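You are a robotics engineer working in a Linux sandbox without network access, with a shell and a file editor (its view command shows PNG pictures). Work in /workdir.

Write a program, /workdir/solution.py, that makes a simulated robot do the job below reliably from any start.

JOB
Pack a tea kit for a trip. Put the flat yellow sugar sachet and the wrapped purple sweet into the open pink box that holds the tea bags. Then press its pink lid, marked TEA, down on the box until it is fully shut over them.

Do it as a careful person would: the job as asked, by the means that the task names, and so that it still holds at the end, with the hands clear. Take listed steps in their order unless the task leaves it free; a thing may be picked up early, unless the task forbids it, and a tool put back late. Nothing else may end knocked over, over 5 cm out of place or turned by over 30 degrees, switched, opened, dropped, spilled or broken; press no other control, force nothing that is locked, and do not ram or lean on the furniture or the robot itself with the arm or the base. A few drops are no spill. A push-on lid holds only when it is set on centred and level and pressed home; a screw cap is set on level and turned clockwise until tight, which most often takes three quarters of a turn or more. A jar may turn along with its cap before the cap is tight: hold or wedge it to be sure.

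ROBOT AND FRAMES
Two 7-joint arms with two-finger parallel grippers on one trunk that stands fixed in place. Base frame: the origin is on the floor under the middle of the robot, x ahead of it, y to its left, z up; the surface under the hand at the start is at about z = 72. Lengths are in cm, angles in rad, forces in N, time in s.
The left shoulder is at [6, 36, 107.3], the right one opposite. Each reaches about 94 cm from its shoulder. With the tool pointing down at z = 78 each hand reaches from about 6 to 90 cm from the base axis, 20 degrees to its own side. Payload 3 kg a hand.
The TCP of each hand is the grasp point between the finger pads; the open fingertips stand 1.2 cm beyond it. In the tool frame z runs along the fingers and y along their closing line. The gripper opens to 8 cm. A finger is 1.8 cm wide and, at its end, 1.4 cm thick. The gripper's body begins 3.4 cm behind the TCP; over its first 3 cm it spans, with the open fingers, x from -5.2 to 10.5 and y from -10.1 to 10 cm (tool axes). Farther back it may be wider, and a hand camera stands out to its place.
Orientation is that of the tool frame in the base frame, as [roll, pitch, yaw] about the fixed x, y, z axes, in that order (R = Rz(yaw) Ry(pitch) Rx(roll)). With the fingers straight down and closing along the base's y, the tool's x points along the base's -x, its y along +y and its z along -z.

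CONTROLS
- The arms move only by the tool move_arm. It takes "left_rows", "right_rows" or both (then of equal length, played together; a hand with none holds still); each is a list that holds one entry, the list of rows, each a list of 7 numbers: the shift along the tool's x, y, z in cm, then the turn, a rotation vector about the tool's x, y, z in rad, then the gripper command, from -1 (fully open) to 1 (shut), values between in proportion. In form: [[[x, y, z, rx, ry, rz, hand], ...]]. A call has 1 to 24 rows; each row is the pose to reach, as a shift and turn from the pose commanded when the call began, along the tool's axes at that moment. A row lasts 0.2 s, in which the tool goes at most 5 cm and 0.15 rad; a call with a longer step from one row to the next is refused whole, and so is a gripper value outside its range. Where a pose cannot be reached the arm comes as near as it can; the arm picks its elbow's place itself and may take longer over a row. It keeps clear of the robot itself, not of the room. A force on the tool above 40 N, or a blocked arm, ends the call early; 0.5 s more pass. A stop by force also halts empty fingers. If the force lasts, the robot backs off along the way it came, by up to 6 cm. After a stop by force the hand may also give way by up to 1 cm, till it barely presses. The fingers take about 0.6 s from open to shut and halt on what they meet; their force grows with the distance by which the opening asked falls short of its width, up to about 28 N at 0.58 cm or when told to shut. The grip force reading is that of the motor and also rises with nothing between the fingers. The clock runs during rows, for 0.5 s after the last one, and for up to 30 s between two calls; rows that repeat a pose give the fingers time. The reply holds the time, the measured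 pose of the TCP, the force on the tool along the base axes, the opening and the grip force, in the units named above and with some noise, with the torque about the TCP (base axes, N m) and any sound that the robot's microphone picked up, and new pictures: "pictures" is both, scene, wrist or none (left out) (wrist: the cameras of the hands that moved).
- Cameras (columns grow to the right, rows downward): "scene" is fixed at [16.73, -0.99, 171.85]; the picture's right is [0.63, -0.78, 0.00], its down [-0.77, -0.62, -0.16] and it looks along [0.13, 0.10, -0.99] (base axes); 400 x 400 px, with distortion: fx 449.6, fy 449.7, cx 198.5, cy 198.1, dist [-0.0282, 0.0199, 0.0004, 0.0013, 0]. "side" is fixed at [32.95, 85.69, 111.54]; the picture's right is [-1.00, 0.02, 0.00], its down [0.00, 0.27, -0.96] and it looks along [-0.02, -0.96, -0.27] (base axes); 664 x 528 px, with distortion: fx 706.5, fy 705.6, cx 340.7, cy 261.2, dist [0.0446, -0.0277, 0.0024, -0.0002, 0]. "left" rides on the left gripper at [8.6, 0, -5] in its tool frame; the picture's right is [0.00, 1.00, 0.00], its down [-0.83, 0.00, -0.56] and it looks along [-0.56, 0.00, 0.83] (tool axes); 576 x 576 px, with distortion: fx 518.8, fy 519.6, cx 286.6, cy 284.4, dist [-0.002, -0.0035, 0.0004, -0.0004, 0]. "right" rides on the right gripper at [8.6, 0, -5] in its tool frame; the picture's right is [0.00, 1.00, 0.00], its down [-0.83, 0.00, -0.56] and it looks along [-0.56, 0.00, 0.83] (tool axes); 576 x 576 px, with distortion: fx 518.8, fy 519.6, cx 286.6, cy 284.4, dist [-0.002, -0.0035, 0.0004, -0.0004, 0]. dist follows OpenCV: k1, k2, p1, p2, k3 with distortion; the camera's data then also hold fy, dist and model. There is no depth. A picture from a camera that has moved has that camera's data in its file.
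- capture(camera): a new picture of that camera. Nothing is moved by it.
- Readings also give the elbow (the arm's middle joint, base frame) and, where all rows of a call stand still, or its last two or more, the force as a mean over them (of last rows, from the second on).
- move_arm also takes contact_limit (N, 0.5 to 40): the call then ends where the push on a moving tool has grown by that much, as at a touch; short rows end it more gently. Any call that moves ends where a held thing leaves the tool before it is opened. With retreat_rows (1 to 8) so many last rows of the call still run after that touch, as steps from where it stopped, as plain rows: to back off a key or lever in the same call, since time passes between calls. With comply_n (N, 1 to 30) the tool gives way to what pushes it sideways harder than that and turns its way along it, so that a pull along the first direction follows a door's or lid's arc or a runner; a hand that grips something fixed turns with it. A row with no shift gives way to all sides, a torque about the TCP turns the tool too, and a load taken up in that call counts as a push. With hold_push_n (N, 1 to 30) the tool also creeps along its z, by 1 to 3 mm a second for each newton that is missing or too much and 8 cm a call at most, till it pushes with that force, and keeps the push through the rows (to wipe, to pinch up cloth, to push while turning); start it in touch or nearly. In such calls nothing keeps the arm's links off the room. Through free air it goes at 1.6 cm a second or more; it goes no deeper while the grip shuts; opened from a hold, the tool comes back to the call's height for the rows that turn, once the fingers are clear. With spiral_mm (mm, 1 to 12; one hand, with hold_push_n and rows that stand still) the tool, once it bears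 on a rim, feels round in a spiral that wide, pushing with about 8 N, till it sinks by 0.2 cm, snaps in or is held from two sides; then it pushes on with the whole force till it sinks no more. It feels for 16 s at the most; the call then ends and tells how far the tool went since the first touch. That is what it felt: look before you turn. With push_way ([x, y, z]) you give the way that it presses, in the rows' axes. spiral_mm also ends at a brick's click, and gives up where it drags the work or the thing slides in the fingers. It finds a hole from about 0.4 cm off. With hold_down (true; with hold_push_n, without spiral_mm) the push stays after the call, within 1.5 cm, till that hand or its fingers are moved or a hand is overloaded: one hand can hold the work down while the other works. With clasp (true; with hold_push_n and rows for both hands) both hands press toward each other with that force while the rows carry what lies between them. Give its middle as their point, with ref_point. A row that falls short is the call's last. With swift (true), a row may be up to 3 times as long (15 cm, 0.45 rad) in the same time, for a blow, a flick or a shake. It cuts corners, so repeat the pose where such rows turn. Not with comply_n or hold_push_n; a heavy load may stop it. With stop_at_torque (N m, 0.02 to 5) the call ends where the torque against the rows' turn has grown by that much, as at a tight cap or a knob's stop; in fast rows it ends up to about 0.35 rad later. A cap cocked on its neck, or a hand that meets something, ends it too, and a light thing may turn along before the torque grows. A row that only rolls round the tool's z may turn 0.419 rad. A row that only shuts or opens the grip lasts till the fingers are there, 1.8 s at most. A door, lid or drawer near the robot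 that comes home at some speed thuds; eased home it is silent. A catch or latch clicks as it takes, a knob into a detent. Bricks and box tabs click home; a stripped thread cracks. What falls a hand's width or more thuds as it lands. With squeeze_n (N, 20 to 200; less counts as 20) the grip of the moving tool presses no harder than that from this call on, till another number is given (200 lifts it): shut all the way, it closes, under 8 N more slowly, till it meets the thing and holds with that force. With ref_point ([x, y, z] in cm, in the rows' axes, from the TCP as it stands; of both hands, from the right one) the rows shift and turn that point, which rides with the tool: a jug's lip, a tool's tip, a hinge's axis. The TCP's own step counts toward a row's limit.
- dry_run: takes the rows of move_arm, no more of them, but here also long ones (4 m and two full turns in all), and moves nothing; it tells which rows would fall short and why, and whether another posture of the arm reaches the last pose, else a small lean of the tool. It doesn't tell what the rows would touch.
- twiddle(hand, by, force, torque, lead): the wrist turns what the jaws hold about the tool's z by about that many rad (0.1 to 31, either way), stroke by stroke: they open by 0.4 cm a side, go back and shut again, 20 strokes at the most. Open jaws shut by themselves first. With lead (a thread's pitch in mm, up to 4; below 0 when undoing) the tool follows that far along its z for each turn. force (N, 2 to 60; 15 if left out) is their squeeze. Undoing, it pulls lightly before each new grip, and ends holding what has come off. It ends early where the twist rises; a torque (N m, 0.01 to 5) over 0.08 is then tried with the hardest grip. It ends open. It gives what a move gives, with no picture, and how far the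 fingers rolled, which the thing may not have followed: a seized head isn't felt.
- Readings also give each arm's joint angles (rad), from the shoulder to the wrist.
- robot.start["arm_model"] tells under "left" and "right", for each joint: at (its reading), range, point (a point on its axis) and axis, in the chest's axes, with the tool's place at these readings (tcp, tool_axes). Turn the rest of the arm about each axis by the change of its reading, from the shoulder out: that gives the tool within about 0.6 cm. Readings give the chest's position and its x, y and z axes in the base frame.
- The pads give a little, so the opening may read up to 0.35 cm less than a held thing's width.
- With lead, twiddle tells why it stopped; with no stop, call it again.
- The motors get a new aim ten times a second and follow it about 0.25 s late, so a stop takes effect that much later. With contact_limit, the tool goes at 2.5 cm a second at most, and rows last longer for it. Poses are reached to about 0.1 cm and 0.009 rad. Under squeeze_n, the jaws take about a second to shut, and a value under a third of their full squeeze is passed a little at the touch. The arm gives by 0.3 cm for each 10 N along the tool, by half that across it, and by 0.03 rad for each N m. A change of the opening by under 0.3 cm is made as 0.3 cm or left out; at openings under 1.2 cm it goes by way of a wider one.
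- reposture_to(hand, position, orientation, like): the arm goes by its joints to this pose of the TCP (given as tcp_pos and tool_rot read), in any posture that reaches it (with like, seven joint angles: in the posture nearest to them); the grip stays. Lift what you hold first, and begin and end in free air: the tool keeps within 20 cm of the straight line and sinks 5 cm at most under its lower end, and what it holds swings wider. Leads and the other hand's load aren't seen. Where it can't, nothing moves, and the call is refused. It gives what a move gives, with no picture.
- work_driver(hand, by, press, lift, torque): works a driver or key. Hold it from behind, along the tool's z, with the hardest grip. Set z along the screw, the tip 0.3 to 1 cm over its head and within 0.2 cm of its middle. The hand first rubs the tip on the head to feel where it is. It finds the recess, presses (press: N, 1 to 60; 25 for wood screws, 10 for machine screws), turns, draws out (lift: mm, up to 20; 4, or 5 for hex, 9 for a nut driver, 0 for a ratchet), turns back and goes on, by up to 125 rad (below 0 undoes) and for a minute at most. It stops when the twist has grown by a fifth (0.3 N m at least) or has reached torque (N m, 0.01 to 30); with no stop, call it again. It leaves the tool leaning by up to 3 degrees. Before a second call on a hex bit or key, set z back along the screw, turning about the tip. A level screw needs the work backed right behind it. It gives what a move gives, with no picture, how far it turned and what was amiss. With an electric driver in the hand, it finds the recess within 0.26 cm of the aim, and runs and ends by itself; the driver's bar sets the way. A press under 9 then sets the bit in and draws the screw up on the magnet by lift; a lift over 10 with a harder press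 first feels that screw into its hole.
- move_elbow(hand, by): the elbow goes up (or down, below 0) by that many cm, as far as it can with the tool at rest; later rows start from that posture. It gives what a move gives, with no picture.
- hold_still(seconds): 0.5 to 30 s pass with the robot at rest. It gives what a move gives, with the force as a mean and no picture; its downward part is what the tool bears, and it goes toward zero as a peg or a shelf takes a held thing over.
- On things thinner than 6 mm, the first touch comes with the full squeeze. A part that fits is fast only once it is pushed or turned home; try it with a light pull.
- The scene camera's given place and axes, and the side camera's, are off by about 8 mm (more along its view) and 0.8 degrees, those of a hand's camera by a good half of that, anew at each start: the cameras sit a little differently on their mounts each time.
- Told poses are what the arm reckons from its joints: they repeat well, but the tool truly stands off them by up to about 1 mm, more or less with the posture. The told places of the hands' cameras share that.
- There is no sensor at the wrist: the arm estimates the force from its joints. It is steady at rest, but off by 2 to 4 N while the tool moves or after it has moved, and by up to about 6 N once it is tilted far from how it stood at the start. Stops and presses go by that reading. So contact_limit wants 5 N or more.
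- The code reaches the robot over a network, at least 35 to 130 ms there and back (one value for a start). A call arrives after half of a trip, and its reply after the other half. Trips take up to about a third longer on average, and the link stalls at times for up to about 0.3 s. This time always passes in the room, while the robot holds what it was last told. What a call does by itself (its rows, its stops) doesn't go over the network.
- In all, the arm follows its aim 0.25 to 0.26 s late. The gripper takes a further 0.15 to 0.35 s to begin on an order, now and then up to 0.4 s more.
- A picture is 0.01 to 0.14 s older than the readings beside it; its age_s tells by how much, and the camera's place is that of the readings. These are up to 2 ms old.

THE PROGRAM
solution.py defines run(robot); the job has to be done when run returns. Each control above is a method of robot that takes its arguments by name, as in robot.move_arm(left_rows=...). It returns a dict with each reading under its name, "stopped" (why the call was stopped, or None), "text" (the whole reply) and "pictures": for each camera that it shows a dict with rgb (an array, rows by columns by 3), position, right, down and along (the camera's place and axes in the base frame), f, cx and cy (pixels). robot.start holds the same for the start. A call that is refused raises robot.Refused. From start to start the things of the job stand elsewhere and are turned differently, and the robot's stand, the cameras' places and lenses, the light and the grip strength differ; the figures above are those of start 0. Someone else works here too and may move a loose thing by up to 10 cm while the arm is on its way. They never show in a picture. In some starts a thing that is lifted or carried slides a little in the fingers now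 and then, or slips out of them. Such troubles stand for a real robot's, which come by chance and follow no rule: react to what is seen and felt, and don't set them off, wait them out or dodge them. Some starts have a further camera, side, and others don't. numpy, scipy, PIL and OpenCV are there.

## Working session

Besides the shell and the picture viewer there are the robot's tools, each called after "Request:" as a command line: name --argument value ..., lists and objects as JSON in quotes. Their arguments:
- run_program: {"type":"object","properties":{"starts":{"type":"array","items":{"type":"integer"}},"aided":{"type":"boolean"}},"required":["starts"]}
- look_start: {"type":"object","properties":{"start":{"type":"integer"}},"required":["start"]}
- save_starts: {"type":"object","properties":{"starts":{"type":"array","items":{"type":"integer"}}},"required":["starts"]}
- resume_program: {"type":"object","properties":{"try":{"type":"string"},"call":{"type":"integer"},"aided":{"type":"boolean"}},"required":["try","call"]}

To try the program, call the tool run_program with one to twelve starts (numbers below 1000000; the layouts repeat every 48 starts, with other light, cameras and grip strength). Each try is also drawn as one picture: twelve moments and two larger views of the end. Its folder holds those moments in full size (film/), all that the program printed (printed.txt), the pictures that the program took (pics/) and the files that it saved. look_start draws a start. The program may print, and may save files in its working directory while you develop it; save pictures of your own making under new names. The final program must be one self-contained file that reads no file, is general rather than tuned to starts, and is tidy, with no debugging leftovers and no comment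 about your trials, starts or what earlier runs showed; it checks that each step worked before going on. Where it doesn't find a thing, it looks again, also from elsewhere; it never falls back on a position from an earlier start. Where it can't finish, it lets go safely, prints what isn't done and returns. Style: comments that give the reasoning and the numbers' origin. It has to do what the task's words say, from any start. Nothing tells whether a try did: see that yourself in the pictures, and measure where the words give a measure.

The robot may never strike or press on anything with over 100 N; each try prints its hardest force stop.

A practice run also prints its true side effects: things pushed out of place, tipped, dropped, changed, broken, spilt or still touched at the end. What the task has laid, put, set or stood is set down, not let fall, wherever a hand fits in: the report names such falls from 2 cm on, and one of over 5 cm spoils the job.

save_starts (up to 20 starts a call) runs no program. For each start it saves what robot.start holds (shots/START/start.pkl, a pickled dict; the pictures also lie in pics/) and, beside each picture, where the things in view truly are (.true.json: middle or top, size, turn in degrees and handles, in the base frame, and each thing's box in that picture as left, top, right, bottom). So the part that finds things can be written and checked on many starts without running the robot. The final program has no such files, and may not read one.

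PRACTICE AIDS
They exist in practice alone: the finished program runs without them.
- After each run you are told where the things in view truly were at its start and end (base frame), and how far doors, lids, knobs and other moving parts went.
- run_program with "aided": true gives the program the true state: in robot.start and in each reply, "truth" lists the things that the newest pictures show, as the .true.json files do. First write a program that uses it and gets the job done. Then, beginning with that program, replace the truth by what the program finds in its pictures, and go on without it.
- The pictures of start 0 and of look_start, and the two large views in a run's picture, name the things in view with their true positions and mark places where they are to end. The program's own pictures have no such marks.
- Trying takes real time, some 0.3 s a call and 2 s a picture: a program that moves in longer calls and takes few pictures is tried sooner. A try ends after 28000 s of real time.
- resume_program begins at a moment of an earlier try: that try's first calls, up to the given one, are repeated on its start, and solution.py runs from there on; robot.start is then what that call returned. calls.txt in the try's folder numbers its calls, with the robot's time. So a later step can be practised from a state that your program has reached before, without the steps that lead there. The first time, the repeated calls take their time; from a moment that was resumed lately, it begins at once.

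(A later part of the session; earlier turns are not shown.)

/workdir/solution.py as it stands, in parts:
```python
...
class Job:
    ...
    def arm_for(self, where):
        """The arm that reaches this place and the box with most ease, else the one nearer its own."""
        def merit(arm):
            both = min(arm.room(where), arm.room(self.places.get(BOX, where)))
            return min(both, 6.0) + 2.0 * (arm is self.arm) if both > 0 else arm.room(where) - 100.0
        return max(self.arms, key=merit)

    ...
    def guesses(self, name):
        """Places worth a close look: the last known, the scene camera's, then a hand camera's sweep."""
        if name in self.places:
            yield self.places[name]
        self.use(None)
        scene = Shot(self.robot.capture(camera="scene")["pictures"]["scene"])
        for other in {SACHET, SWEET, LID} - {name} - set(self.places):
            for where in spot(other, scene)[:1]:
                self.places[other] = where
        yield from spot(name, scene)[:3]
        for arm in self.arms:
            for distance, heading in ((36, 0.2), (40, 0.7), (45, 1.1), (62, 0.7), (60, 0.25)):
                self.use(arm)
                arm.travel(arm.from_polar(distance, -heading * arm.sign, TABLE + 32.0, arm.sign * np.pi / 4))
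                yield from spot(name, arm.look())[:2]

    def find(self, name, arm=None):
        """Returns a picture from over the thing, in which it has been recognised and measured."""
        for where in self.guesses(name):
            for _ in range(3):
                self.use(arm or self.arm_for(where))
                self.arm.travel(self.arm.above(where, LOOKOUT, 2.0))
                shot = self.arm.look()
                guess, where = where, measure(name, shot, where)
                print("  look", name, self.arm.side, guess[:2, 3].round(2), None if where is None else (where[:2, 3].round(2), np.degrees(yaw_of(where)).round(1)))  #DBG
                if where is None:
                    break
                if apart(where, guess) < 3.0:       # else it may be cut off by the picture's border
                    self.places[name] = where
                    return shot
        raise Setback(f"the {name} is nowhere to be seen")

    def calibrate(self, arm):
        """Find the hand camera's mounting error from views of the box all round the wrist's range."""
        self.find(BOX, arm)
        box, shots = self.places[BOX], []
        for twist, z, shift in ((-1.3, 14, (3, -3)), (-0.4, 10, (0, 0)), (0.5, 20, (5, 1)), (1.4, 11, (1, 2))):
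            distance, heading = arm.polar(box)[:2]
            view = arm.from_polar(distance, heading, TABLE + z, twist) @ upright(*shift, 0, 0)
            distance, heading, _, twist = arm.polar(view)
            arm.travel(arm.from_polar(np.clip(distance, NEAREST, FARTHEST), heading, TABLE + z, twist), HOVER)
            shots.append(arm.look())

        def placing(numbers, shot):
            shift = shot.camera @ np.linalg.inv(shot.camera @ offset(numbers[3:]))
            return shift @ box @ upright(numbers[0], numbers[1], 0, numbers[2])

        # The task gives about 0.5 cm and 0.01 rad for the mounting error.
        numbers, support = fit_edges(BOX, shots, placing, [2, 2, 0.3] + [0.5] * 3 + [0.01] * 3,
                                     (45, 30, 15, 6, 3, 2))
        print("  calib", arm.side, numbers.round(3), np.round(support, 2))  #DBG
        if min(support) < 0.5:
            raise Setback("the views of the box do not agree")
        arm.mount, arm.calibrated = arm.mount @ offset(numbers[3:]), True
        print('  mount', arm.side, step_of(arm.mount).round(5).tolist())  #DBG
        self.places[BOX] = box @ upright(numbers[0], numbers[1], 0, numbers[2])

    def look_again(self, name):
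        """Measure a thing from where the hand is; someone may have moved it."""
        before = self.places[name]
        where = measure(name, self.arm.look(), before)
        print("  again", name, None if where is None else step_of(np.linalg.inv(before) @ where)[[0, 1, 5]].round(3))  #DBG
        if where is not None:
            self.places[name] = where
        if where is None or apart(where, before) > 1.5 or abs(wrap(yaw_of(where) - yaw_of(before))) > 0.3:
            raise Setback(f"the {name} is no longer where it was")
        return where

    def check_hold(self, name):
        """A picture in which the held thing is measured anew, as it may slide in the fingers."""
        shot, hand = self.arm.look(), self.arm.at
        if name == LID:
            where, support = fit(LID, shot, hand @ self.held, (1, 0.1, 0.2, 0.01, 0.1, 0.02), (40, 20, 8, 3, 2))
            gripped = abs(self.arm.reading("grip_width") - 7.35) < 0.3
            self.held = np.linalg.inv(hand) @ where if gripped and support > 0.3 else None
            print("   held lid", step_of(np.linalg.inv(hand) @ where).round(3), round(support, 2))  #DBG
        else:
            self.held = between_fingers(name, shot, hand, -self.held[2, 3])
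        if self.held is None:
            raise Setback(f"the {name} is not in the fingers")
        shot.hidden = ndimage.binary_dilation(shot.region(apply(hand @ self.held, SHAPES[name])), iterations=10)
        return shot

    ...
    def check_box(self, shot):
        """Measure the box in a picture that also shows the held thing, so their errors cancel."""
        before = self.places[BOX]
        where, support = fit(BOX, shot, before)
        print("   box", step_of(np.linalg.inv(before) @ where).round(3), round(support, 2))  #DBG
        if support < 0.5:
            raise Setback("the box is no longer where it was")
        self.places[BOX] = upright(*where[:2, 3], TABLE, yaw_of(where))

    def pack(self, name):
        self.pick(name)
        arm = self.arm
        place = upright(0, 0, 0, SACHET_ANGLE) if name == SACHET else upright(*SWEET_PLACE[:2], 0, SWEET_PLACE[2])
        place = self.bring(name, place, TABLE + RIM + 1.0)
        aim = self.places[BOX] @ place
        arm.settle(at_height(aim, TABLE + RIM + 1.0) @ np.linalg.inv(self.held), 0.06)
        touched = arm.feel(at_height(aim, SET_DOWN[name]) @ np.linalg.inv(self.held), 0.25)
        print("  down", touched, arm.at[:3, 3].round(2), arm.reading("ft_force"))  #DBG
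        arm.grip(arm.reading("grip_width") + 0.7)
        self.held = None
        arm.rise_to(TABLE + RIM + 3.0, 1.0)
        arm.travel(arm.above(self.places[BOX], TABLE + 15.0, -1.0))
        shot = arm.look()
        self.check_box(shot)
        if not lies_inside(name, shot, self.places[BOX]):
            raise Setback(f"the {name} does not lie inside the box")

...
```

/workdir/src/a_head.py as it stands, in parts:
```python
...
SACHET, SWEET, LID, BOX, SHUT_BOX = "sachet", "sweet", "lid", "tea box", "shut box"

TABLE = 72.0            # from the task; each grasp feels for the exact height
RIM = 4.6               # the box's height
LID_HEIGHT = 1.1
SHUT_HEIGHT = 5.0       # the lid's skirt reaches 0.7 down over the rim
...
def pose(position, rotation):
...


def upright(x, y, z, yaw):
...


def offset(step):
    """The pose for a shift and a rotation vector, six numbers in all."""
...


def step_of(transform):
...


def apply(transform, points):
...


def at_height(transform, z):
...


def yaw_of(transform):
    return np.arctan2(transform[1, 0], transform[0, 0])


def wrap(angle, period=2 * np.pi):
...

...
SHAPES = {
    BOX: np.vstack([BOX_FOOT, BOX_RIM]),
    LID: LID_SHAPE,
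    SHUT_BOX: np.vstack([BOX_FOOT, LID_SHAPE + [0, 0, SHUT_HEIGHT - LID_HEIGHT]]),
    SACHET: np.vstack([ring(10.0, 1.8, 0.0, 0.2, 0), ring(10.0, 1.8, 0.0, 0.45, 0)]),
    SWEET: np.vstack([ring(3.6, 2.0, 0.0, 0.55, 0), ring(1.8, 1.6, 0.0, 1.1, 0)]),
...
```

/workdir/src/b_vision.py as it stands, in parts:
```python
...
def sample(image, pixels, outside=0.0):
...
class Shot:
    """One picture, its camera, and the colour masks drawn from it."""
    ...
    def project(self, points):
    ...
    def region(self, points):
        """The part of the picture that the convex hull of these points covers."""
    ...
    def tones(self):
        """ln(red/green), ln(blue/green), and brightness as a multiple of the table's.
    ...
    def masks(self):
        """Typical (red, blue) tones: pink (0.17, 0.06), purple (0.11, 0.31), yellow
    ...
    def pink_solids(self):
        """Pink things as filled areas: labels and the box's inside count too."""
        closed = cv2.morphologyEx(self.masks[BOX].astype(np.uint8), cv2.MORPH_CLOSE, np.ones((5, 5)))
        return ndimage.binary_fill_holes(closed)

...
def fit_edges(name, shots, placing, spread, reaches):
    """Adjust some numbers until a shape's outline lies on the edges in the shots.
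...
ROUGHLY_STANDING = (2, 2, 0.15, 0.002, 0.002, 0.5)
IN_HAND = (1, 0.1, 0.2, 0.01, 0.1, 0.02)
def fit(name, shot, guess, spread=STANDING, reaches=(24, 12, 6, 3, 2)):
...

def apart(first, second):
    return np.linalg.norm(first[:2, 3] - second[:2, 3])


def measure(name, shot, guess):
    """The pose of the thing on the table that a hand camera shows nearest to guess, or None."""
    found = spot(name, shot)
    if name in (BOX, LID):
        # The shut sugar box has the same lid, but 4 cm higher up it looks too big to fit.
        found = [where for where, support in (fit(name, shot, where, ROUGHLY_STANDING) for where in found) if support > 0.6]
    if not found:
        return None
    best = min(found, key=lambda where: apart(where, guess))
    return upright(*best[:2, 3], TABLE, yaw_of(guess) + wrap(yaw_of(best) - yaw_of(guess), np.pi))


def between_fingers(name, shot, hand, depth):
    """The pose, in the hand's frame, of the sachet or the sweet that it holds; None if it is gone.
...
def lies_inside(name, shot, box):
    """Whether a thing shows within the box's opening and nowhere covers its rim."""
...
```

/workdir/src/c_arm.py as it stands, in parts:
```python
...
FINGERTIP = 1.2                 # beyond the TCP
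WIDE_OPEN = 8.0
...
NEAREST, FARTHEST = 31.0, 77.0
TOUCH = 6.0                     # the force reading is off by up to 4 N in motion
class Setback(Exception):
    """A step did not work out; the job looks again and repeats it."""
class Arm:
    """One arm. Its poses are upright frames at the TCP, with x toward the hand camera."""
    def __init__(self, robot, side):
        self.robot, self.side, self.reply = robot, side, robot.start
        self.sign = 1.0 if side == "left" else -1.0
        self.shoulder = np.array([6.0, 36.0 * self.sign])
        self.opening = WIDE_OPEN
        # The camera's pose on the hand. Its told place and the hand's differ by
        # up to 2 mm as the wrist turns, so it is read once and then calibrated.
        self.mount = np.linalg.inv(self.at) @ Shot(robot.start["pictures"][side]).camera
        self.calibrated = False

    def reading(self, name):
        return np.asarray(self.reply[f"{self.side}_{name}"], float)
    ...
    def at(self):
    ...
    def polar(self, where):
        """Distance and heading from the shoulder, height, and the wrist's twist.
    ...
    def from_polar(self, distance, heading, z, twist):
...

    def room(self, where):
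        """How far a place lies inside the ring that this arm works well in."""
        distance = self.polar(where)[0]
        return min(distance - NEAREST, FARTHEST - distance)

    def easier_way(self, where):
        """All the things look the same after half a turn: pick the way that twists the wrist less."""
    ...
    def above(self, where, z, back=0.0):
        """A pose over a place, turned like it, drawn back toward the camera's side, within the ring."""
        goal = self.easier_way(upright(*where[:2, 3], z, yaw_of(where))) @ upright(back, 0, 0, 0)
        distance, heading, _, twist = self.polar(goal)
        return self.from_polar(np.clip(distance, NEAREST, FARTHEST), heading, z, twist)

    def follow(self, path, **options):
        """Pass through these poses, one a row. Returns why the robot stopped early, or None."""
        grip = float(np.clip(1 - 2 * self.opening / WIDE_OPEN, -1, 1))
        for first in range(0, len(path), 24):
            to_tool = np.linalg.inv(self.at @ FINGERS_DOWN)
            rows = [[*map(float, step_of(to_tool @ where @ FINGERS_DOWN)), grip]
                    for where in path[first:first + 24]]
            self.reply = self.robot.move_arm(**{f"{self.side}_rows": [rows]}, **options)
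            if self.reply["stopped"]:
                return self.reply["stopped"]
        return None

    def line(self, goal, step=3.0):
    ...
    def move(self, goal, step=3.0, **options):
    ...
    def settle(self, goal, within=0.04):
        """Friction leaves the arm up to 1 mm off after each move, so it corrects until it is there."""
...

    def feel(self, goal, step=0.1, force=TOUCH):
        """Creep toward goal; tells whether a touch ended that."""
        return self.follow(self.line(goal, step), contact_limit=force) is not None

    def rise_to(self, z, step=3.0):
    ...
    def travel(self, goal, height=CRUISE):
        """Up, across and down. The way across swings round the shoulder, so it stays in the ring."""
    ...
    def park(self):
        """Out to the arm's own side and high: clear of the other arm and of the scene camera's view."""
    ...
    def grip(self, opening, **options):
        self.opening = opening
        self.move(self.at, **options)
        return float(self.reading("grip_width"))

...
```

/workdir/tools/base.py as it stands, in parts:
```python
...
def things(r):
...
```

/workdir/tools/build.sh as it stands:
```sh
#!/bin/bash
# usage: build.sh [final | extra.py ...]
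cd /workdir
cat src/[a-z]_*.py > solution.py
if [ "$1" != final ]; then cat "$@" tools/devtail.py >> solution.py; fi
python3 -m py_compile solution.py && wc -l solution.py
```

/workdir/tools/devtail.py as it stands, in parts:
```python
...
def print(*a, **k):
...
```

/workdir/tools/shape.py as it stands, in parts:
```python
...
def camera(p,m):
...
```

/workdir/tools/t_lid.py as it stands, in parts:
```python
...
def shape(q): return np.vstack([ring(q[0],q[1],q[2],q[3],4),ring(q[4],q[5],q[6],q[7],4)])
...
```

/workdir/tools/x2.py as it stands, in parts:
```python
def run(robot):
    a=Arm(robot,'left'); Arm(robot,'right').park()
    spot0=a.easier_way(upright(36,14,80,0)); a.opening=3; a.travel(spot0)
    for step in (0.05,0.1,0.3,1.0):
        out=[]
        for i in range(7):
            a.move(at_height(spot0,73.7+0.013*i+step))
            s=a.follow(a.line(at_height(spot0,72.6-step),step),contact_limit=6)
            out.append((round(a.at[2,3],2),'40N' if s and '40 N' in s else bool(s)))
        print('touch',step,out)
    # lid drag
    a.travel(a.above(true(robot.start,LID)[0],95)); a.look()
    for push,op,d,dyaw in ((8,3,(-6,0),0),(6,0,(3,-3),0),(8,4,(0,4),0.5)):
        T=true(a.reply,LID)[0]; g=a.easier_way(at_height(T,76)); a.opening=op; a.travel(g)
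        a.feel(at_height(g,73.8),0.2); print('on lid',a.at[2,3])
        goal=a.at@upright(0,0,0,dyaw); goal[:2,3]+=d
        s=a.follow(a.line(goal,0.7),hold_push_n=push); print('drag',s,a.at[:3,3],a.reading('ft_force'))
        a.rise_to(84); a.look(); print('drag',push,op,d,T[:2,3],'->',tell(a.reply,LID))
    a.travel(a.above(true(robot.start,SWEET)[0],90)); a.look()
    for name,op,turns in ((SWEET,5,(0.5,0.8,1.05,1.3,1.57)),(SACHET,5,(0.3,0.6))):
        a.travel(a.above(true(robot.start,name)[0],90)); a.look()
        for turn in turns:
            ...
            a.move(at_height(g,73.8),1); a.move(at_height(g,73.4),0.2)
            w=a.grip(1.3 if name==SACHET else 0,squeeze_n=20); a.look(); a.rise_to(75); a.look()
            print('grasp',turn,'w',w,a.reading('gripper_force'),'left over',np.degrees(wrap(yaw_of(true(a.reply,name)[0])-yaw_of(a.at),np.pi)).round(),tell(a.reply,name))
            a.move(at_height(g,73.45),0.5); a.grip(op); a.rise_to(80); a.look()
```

View /workdir/tmp/a.png

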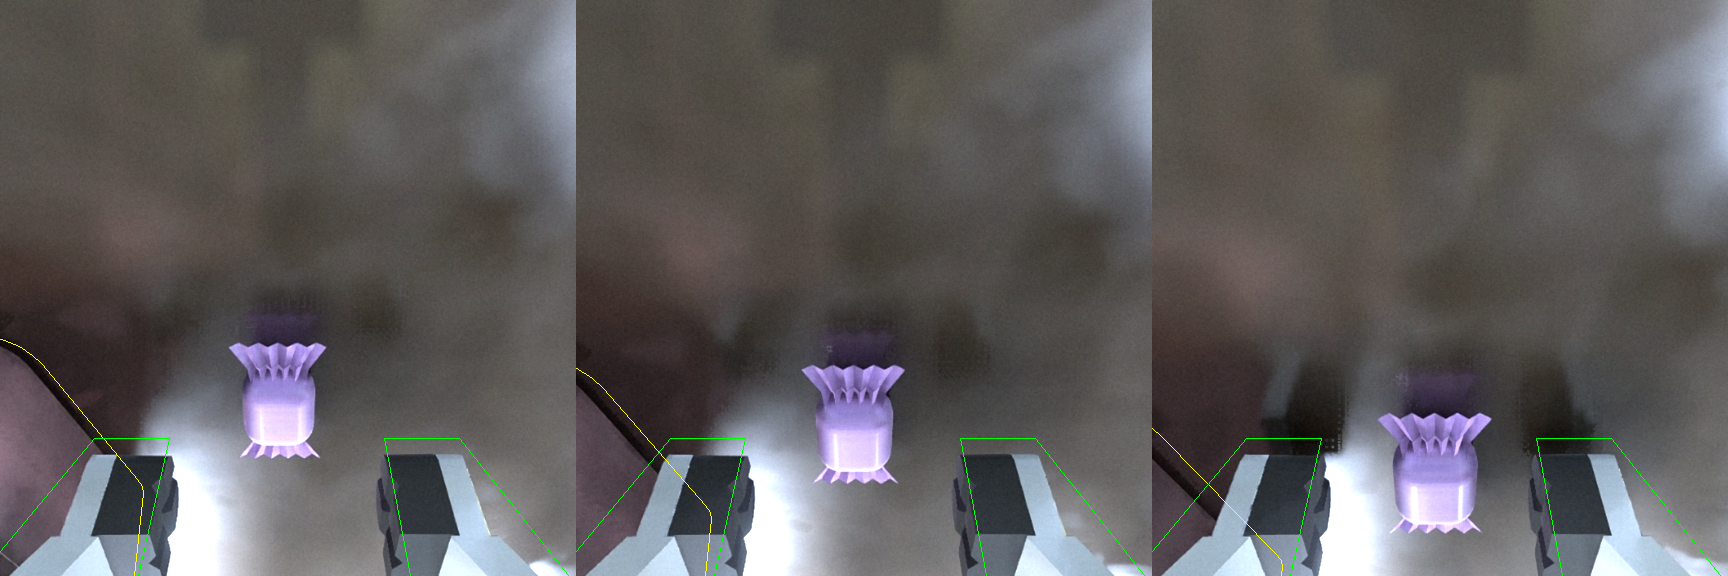

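```bash
cd /workdir && cp -r src tmp/src_v1 && python3 - <<'E'
import re
p='src/a_head.py'; s=open(p).read()
s=s.replace('TABLE = 72.0            # from the task; each grasp feels for the exact height','TABLE = 72.0            # from the task')
s=s.replace('''def yaw_of(transform):''','''def apart(first, second):
    return np.linalg.norm(first[:2, 3] - second[:2, 3])


def tilt_of(transform):
    return np.arccos(np.clip(transform[2, 2], -1, 1))


def yaw_of(transform):''')
open(p,'w').write(s)
p='src/b_vision.py'; s=open(p).read()
s=s.replace('''def apart(first, second):
    return np.linalg.norm(first[:2, 3] - second[:2, 3])


''','')
s=s.replace('''        found = [where for where, support in (fit(name, shot, where, ROUGHLY_STANDING) for where in found) if support > 0.6]
''','''        fits = [fit(name, shot, where, ROUGHLY_STANDING) for where in found]
        found = [where for where, support in fits if support > 0.7 and abs(where[2, 3] - TABLE) < 1.5]
''')
s=s.replace('''        closed = cv2.morphologyEx(self.masks[BOX].astype(np.uint8), cv2.MORPH_CLOSE, np.ones((5, 5)))
''','''        closed = cv2.morphologyEx((self.masks[BOX] & ~self.hidden).astype(np.uint8), cv2.MORPH_CLOSE, np.ones((5, 5)))
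''')
s+='''

class Surroundings:
    """How far each spot round a thing lies from whatever could be in the hand's way.

    A point in space is free if some view shows bare table through it. Views
    from four sides thus carve out the neighbours' true outlines, and get rid of
    the glare on the table, which moves with the camera.
    """

    CELL, REACH = 0.2, 25.0

    def __init__(self, name, where, shots):
        ticks = np.arange(-self.REACH, self.REACH, self.CELL)
        self.spots = np.dstack(np.meshgrid(ticks, ticks)) + where[:2, 3]
        bare, low = [], []
        for shot in shots:
            itself = ndimage.binary_dilation(shot.region(apply(where, SHAPES[name])), iterations=8)
            light = shot.tones[2]
            bare.append(itself | ~(shot.pink_solids | (light > 2.2) | (shot.rosy & (light > 1.2))
                                   | shot.masks[SACHET] | shot.masks[SWEET]))
            small = shot.pink_solids | shot.rosy | shot.masks[SACHET] | shot.masks[SWEET]
            low.append(bare[-1] | ndimage.binary_dilation(small, iterations=3))
        # Everything bars the fingers, but the hand's body passes over the boxes.
        self.to_any = self.distances(self.free(shots, bare, 0.6) & self.free(shots, bare, RIM - 0.2))
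        self.to_tall = self.distances(self.free(shots, low, SHUT_HEIGHT + 0.3))

    def free(self, shots, masks, height):
        points = np.dstack([self.spots, np.full(self.spots.shape[:2], TABLE + height)])
        return np.any([sample(mask, shot.project(points)) > 0.5 for shot, mask in zip(shots, masks)], 0)

    def distances(self, free):
        """Negative inside things. Specks thinner than a cup's handle are noise."""
        taken = ndimage.binary_opening(~free, np.ones((3, 3)))
        return (ndimage.distance_transform_edt(~taken) - ndimage.distance_transform_edt(taken)) * self.CELL

    def clearance(self, hand, opening):
        """The least gap to a neighbour, for a hand lowered to the table at this pose."""
        def least(distances, x_from, x_to, y_from, y_to):
            part = np.mgrid[x_from:x_to:30j, y_from:y_to:30j, 0:0:1j].reshape(3, -1).T
            cells = (apply(hand, part)[:, :2] - self.spots[0, 0]) / self.CELL
            return sample(distances, cells).min()

        inner, outer = opening / 2, opening / 2 + 2.6       # a finger thickens to 2.6 at its root
        return min(least(self.to_any, -1.0, 1.0, inner, outer), least(self.to_any, -1.0, 1.0, -outer, -inner),
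                   least(self.to_tall, -2.6, 2.6, -10.1, 10.1),         # the body
                   least(self.to_tall, -5.2, 10.5, -1.7, 1.7))          # the camera on its stalk
'''
open(p,'w').write(s)
p='src/c_arm.py'; s=open(p).read()
s=s.replace('''    def room(self, where):
        """How far a place lies inside the ring that this arm works well in."""
        distance = self.polar(where)[0]
        return min(distance - NEAREST, FARTHEST - distance)
''','''    def room(self, spots):
        """How far spots (x, y) lie inside the ring that this arm works well in."""
        distance = np.linalg.norm(spots - self.shoulder, axis=-1)
        return np.minimum(distance - NEAREST, FARTHEST - distance)

    def within_ring(self, where):
        distance, *rest = self.polar(where)
        return self.from_polar(np.clip(distance, NEAREST, FARTHEST), *rest)
''')
s=s.replace('''        goal = self.easier_way(upright(*where[:2, 3], z, yaw_of(where))) @ upright(back, 0, 0, 0)
        distance, heading, _, twist = self.polar(goal)
        return self.from_polar(np.clip(distance, NEAREST, FARTHEST), heading, z, twist)
''','''        return self.within_ring(self.easier_way(at_height(where, z)) @ upright(back, 0, 0, 0))
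''')
s=s.replace('''            self.reply = self.robot.move_arm(**{f"{self.side}_rows": [rows]}, **options)
''','''            self.reply = self.robot.move_arm(**{f"{self.side}_rows": [rows]}, **options)
            self.snapped |= "snap" in self.reply["text"]
''')
s=s.replace('''        self.calibrated = False
''','''        self.calibrated = False
        self.snapped = False        # whether the microphone has heard a lid snap home
''')
s=s.replace('''    def feel(self, goal, step=0.1, force=TOUCH):
        """Creep toward goal; tells whether a touch ended that."""
        return self.follow(self.line(goal, step), contact_limit=force) is not None
''','''    def feel(self, z, step, force=TOUCH):
        """Creep down toward height z; tells whether a touch ended that."""
        return self.follow(self.line(at_height(self.at, z), step), contact_limit=force) is not None
''')
open(p,'w').write(s)
E
cat > src/d_job.py <<'E'


# ----------------------------------------------------------------------- job

LOOKOUT = TABLE + 23.0          # the hand camera sees 13 cm to each side from here
HOVER = TABLE + 10.0            # fingertips 1.8 over the cups
CARRY = TABLE + 8.0             # for the underside of a carried thing: 1 cm over the cups
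TRIES = 8

# The fingertips' height over the table in a grasp. The hand's body is 4.6
# above them, so with the sweet it just passes over the 5.0 high sugar box.
OFF_TABLE = {SACHET: 0.2, SWEET: 0.55, LID: 0.35}
SACHET_PINCH = 1.3              # holds the soft, 1.7 wide sachet with under 2 N; more would crush it
LID_WIDTH = 7.35                # as the pads read it

# Grasps as a shift along the thing and a turn against it. Up to 0.5 rad the
# closing fingers turn a small thing into line. The others are a last resort.
GRASPS = {
    SACHET: [(0, turn) for turn in (0, -0.3, 0.3)],
    SWEET: [(0, turn) for turn in (0, -0.25, 0.25, -0.5, 0.5, -0.9, 0.9, -1.25, 1.25, np.pi / 2)],
    LID: [(shift, 0) for shift in (0, -1.5, 1.5, -2.8, 2.8)],
}

# Where things go, in the box's frame. The sachet only fits along a diagonal;
# the sweet goes on the tea bags beside it, with the fingers clear of the walls.
# The tea bags reach up to 2.8 and the sachet on them to 3.5.
IN_BOX = {SACHET: upright(0, 0, 2.9, np.radians(30)), SWEET: upright(-1.45, 0.85, 3.4, np.radians(62))}


def opening_for(name, turn):
    """Wide enough to pass a thing that lies askew, with 0.4 to spare on each side."""
    if name == LID:
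        return WIDE_OPEN
    return 2.0 * abs(np.cos(turn)) + 3.6 * abs(np.sin(turn)) + 0.8


class Job:
    def __init__(self, robot):
        self.robot = robot
        self.arms = [Arm(robot, "left"), Arm(robot, "right")]
        self.arm = None             # the one at work; the other is parked
        self.places = {}            # where each thing was last seen
        self.holding = None         # the name of the thing in the hand
        self.held = None            # its pose in the hand's frame
        self.around = None          # the surroundings from which it was taken
        self.failed = []            # grasps that met something or missed

    def use(self, arm):
        for other in self.arms:
            if other is not arm:
                other.park()
        self.arm = arm

    def arm_for(self, where):
        """The arm that reaches this place and the box with most ease, else the one nearer its own."""
        def merit(arm):
            there = arm.room(where[:2, 3])
            both = min(there, arm.room(self.places.get(BOX, where)[:2, 3]))
            return min(both, 6.0) + 2.0 * (arm is self.arm) if both > 0 else there - 100.0
        return self.arm if self.holding else max(self.arms, key=merit)

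    # ------------------------------------------------------------ looking

    def look(self):
        """A hand camera picture. A held thing is measured anew in each, as it may slide or slip out."""
        shot, hand, name = self.arm.look(), self.arm.at, self.holding
        if name is None:
            return shot
        width = self.arm.reading("grip_width")
        if name == LID:
            where, support = fit(LID, shot, hand @ self.held, IN_HAND, (40, 20, 8, 3, 2))
            held = np.linalg.inv(hand) @ where if support > 0.3 else self.held
            print("   held lid", step_of(np.linalg.inv(hand) @ where).round(3), round(support, 2), width)  #DBG
            if abs(width - LID_WIDTH) > 0.4:
                held = None
        elif name == SWEET and width > 2.2:         # held by its ends
            held = self.held
        else:
            held = between_fingers(name, shot, hand, -self.held[2, 3])
        if held is None:
            self.places[name] = upright(*(hand @ self.held)[:2, 3], TABLE, yaw_of(hand))
            self.holding = None
            raise Setback(f"the {name} is not in the fingers")
        self.held = held
        shot.hidden = ndimage.binary_dilation(shot.region(apply(hand @ held, SHAPES[name])), iterations=10)
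        return shot

    def guesses(self, name):
        """Places worth a close look: the last known, the scene camera's, then a hand camera's sweep."""
        if name in self.places:
            yield self.places[name]
        if self.holding:            # stay over the table; nobody moves a thing by more than 10 cm
            yield from (self.places[name] @ upright(x, y, 0, 0) for x, y in ((0, 8), (0, -8), (8, 0), (-8, 0)))
            return
        self.use(None)
        scene = Shot(self.robot.capture(camera="scene")["pictures"]["scene"])
        for other in {SACHET, SWEET, LID} - {name} - set(self.places):
            for where in spot(other, scene)[:1]:
                self.places[other] = where
        yield from spot(name, scene)[:3]
        for arm in self.arms:
            for distance, heading in ((36, 0.2), (40, 0.7), (45, 1.1), (62, 0.7), (60, 0.25)):
                self.use(arm)
                arm.travel(arm.from_polar(distance, -heading * arm.sign, TABLE + 32.0, arm.sign * np.pi / 4))
                yield from spot(name, arm.look())[:2]

    def find(self, name, arm=None):
        """Returns a picture from over the thing, in which it has been recognised and measured."""
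        for where in self.guesses(name):
            for _ in range(3):
                self.use(arm or self.arm_for(where))
                self.arm.travel(self.arm.above(where, LOOKOUT, 5.0))
                shot = self.look()
                guess, where = where, measure(name, shot, where)
                print("  look", name, self.arm.side, guess[:2, 3].round(2), None if where is None else (where[:2, 3].round(2), np.degrees(yaw_of(where)).round(1)))  #DBG
                if where is None:
                    break
                if apart(where, guess) < 3.5:       # else it may be cut off by the picture's border
                    self.places[name] = where
                    return shot
        raise Setback(f"the {name} is nowhere to be seen")

    def calibrate(self, arm):
        """Find the hand camera's mounting error from views of the box all round the wrist's range."""
        # An arm that only hands something over may not reach the box; the lid serves as well.
        name = LID if arm.room(self.places[BOX][:2, 3]) < -3.0 else BOX
        self.find(name, arm)
        target, shots = self.places[name], []
        distance, heading = arm.polar(target)[:2]
        for twist, z, shift in ((-1.3, 14, (3, -3)), (-0.4, 10, (0, 0)), (0.5, 20, (5, 1)), (1.4, 11, (1, 2))):
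            view = arm.from_polar(distance, heading, TABLE + z, twist) @ upright(*shift, 0, 0)
            arm.travel(arm.within_ring(view), HOVER)
            shots.append(arm.look())

        def placing(numbers, shot):
            shift = shot.camera @ np.linalg.inv(shot.camera @ offset(numbers[3:]))
            return shift @ target @ upright(numbers[0], numbers[1], 0, numbers[2])

        # The task gives about 0.5 cm and 0.01 rad for the mounting error.
        numbers, support = fit_edges(name, shots, placing, [2, 2, 0.3] + [0.5] * 3 + [0.01] * 3,
                                     (45, 30, 15, 6, 3, 2))
        print("  calib", arm.side, numbers.round(3), np.round(support, 2))  #DBG
        if min(support) < 0.5:
            raise Setback(f"the views of the {name} do not agree")
        arm.mount, arm.calibrated = arm.mount @ offset(numbers[3:]), True
        print('  mount', arm.side, step_of(arm.mount).round(5).tolist())  #DBG
        self.places[name] = target @ upright(numbers[0], numbers[1], 0, numbers[2])

    def look_again(self, name):
        """Measure a thing from where the hand is; someone may have moved it."""
        before = self.places[name]
        where = measure(name, self.look(), before)
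        print("  again", name, None if where is None else step_of(np.linalg.inv(before) @ where)[[0, 1, 5]].round(3))  #DBG
        if where is not None:
            self.places[name] = where
        if where is None or apart(where, before) > 1.0 or abs(wrap(yaw_of(where) - yaw_of(before))) > 0.3:
            raise Setback(f"the {name} is no longer where it was")
        return where

    def check_box(self):
        """Measure the box in a picture that also shows the held thing, so their errors cancel."""
        shot, before = self.look(), self.places[BOX]
        where, support = fit(BOX, shot, before)
        print("   box", step_of(np.linalg.inv(before) @ where).round(3), round(support, 2))  #DBG
        if support < 0.5:
            raise Setback("the box is no longer where it was")
        self.places[BOX] = upright(*where[:2, 3], TABLE, yaw_of(where))
        return shot

    # ------------------------------------------------------------ picking

    def choose_grasp(self, name, shot):
        """The plainest grasp with room for the hand, in the thing's frame, and the opening for it."""
        arm, where, shots = self.arm, self.places[name], [shot]

        def merit(option):
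            grasp, opening, awkward = option
            hand = where @ grasp
            twist = abs(arm.polar(hand)[3])
            failures = sum(abs(step_of(np.linalg.inv(hand) @ old)[[0, 1, 5]] / [1, 1, 0.15]).max() < 1
                           for old in self.failed)
            return (min(self.around.clearance(hand, opening), 0.4) - awkward - 0.3 * failures
                    - 0.02 * twist - 10.0 * (twist > 2.6))

        options = [(upright(shift, 0, 0, turn + flip), opening_for(name, turn), 0.05 * abs(shift) + 0.25 * abs(turn))
                   for shift, turn in GRASPS[name] for flip in (0, np.pi)]
        distance, heading, _, first = arm.polar(arm.at)
        others = sorted(wrap(first + np.pi / 2 * np.arange(1, 4)), key=lambda twist: -twist * np.sign(first))
        while True:
            self.around = Surroundings(name, where, shots)
            best = max(options, key=merit)
            print("  grasp", len(shots), step_of(best[0])[[0, 5]].round(2), round(merit(best), 2), [round(self.around.clearance(where @ o[0], o[1]), 1) for o in options[:2]])  #DBG
            if not others or (merit(best) > 0.35 and arm.room(self.places[BOX][:2, 3]) > 0):
                return best[:2]
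            view = arm.from_polar(*arm.polar(where)[:2], LOOKOUT, np.clip(others.pop(0), -2.5, 2.5))
            arm.travel(arm.within_ring(view @ upright(3.0, 0, 0, 0)))
            shots.append(arm.look())

    def pick(self, name):
        shot = self.find(name)
        arm = self.arm_for(self.places[name])
        if arm is not self.arm or not arm.calibrated:
            if not arm.calibrated:
                self.calibrate(arm)
            shot = self.find(name, arm)
        grasp, arm.opening = self.choose_grasp(name, shot)
        arm.travel(at_height(self.places[name] @ grasp, HOVER), HOVER)
        arm.move(at_height(self.look_again(name) @ grasp, TABLE + 6.3), 1.0, contact_limit=TOUCH)
        hand = self.look_again(name) @ grasp
        self.failed.append(hand)            # until it has proved good
        z = TABLE + FINGERTIP + OFF_TABLE[name]
        arm.settle(at_height(hand, TABLE + 6.3), 0.1)
        arm.move(at_height(hand, TABLE + 3.0), 0.4, contact_limit=TOUCH)
        arm.settle(at_height(hand, TABLE + 3.0), 0.06 if name == LID else 0.1)
        if arm.feel(z, 0.2) and arm.at[2, 3] > z + 0.2:
            raise Setback(f"something is in the way beside the {name}")
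        width = arm.grip(SACHET_PINCH if name == SACHET else 0.0, squeeze_n=20)
        print("  grip", width, arm.reading("gripper_force"), arm.at[:3, 3].round(2))  #DBG
        self.holding, self.held = name, upright(-grasp[0, 3] * grasp[0, 0], 0, TABLE - arm.at[2, 3], 0)
        arm.rise_to(arm.at[2, 3] + 1.0, 0.5)
        self.look()
        self.failed.pop()

    def carry_to(self, place):
        """Carry the held thing to over a place; returns that place, turned the way the wrist prefers."""
        arm = self.arm
        if abs(arm.polar(place @ np.linalg.inv(self.held))[3]) > np.pi / 2:
            place = place @ upright(0, 0, 0, np.pi)
        goal = at_height(place, CARRY) @ np.linalg.inv(self.held)
        arm.travel(goal, goal[2, 3])
        return place

    def let_go(self):
        self.arm.grip(min(self.arm.reading("grip_width") + 0.7, WIDE_OPEN))
        self.places[self.holding] = upright(*(self.arm.at @ self.held)[:2, 3], TABLE, yaw_of(self.arm.at))
        self.holding = None
        self.arm.rise_to(max(self.arm.at[2, 3] + 2.0, TABLE + 7.0), 1.0)

    def lay_aside(self):
        """Set the held thing down nearby, where any grasp has room and one arm reaches it and the box."""
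        arm, around, box = self.arm, self.around, self.places[BOX][:2, 3]
        spots = around.spots
        # The table's edge does not show against the dark floor, but between the things there is table.
        known = np.array([where[:2, 3] for where in self.places.values()])
        on_table = ((spots >= known.min(0)) & (spots <= known.max(0) + [8.0, 0.0])).all(-1)
        onward = np.max([np.minimum(other.room(spots), other.room(box) + 3.0) for other in self.arms], 0)
        # The hand's body reaches 10.5 from its middle, the lid with the fingers 7, the box 5.3.
        margin = np.min([around.to_tall - 10.5, around.to_any - 7.0, np.linalg.norm(spots - box, axis=-1) - 12.3,
                         arm.room(spots), onward, np.full(on_table.shape, 2.5)], 0)
        merit = margin - 0.02 * np.linalg.norm(spots - self.places[self.holding][:2, 3], axis=-1) - 100 * ~on_table
        spot = spots.reshape(-1, 2)[merit.argmax()]
        print("  aside", spot.round(1), merit.max().round(2))  #DBG
        place = self.carry_to(upright(*spot, TABLE, yaw_of(arm.at)))
        self.look()
        arm.move(at_height(place, TABLE + 0.6) @ np.linalg.inv(self.held), 0.5, contact_limit=TOUCH)
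        arm.feel(arm.at[2, 3] - 0.55, 0.05)
        self.let_go()

    def fetch(self, name):
        """End up holding a thing squarely, in a hand that reaches the box."""
        if self.holding:
            self.find(BOX)
        else:
            self.pick(name)
        askew = name == SWEET and self.arm.reading("grip_width") > 2.2
        if askew or abs(self.held[0, 3]) > 1.2 or self.arm.room(self.places[BOX][:2, 3]) < 0:
            self.lay_aside()
            raise Setback(f"the {name} had to be moved to a better place first")

    # ------------------------------------------------------------ packing

    def line_up(self, place, heights, within):
        """Bring the held thing over a place in the box's frame, measuring again at each height."""
        arm = self.arm
        place = np.linalg.inv(self.places[BOX]) @ self.carry_to(self.places[BOX] @ place)
        for height in heights:
            self.check_box()
            goal = at_height(self.places[BOX] @ place, TABLE + height) @ np.linalg.inv(self.held)
            arm.move(goal, 1.0, contact_limit=TOUCH)
        arm.settle(goal, within)
        return place

    def pack(self, name):
        self.fetch(name)
        arm = self.arm
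        self.line_up(IN_BOX[name], (RIM + 1.0, RIM + 1.0), 0.06)
        z = TABLE + IN_BOX[name][2, 3] - self.held[2, 3]
        if arm.feel(z, 0.25) and arm.at[2, 3] > z + 0.7:
            raise Setback(f"the {name} caught on the box")
        print("  down", arm.at[:3, 3].round(2), arm.reading("ft_force"))  #DBG
        self.check_box()
        self.let_go()
        arm.travel(arm.above(self.places[BOX], TABLE + 15.0, -1.0))
        if not lies_inside(name, self.check_box(), self.places[BOX]):
            raise Setback(f"the {name} does not lie inside the box")

    def shut(self):
        self.fetch(LID)
        arm = self.arm
        place = self.line_up(np.eye(4), (RIM + 0.5, RIM + 0.3), 0.04)
        for _ in range(3):
            self.check_box()
            # Seen from this side, a lid that sits true seems 0.045 short of the box's middle.
            goal = at_height(self.places[BOX] @ place, TABLE + RIM + 0.3) @ upright(-0.045, 0, 0, 0) @ np.linalg.inv(self.held)
            error = step_of(np.linalg.inv(arm.at) @ goal)
            print("  aim", error.round(3))  #DBG
            arm.settle(goal)
            if abs(error * [1, 1, 0, 3, 3, 4]).max() < 0.07:
                break
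        home = TABLE + SHUT_HEIGHT - LID_HEIGHT - self.held[2, 3]
        touched = arm.feel(home - 0.3, 0.05)
        self.check_box()
        lid = arm.at @ self.held
        print("  seat", touched, lid[:3, 3].round(2), tilt_of(lid).round(3), step_of(np.linalg.inv(lid) @ self.places[BOX] @ place)[[0, 1, 5]].round(3))  #DBG
        # The skirt slides on freely to 0.2 above home; riding on the rim it stays 0.45 higher.
        if not arm.snapped and (not touched or lid[2, 3] > TABLE + SHUT_HEIGHT - LID_HEIGHT + 0.4 or tilt_of(lid) > 0.025):
            arm.rise_to(arm.at[2, 3] + 1.0, 0.2)
            raise Setback("the lid did not slide over the rim")
        arm.feel(home - 0.8, 0.05, 18.0)
        self.look()
        lid = arm.at @ self.held
        print("  press", lid[:3, 3].round(2), tilt_of(lid).round(3), arm.snapped)  #DBG
        if not arm.snapped: print("NO SNAP")  #DBG
        self.let_go()
        arm.travel(arm.above(self.places[BOX], TABLE + 15.0, 0.0))
        arm.look()

    def insist(self, step, *arguments):
        """Repeat a step after each setback; tells whether it worked in the end."""
        for _ in range(TRIES):
            try:
                step(*arguments)
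                return True
            except (Setback, self.robot.Refused) as why:
                print(f"Trying again: {why}.")
                self.withdraw()
        return False

    def withdraw(self):
        """Straight up, with whatever is in the fingers."""
        if self.arm:
            self.arm.look()  #DBG
            self.arm.follow(self.arm.line(at_height(self.arm.at, max(HOVER, self.arm.at[2, 3])), 1.0))


def run(robot):
    job = Job(robot)
    done = job.insist(job.find, BOX) and job.insist(job.pack, SACHET) and job.insist(job.pack, SWEET) and job.insist(job.shut)
    if job.holding:
        job.insist(job.lay_aside)
    job.use(None)
    print("done" if done else "NOT DONE")
E
tools/build.sh /dev/null
```

```text
952 solution.py
```

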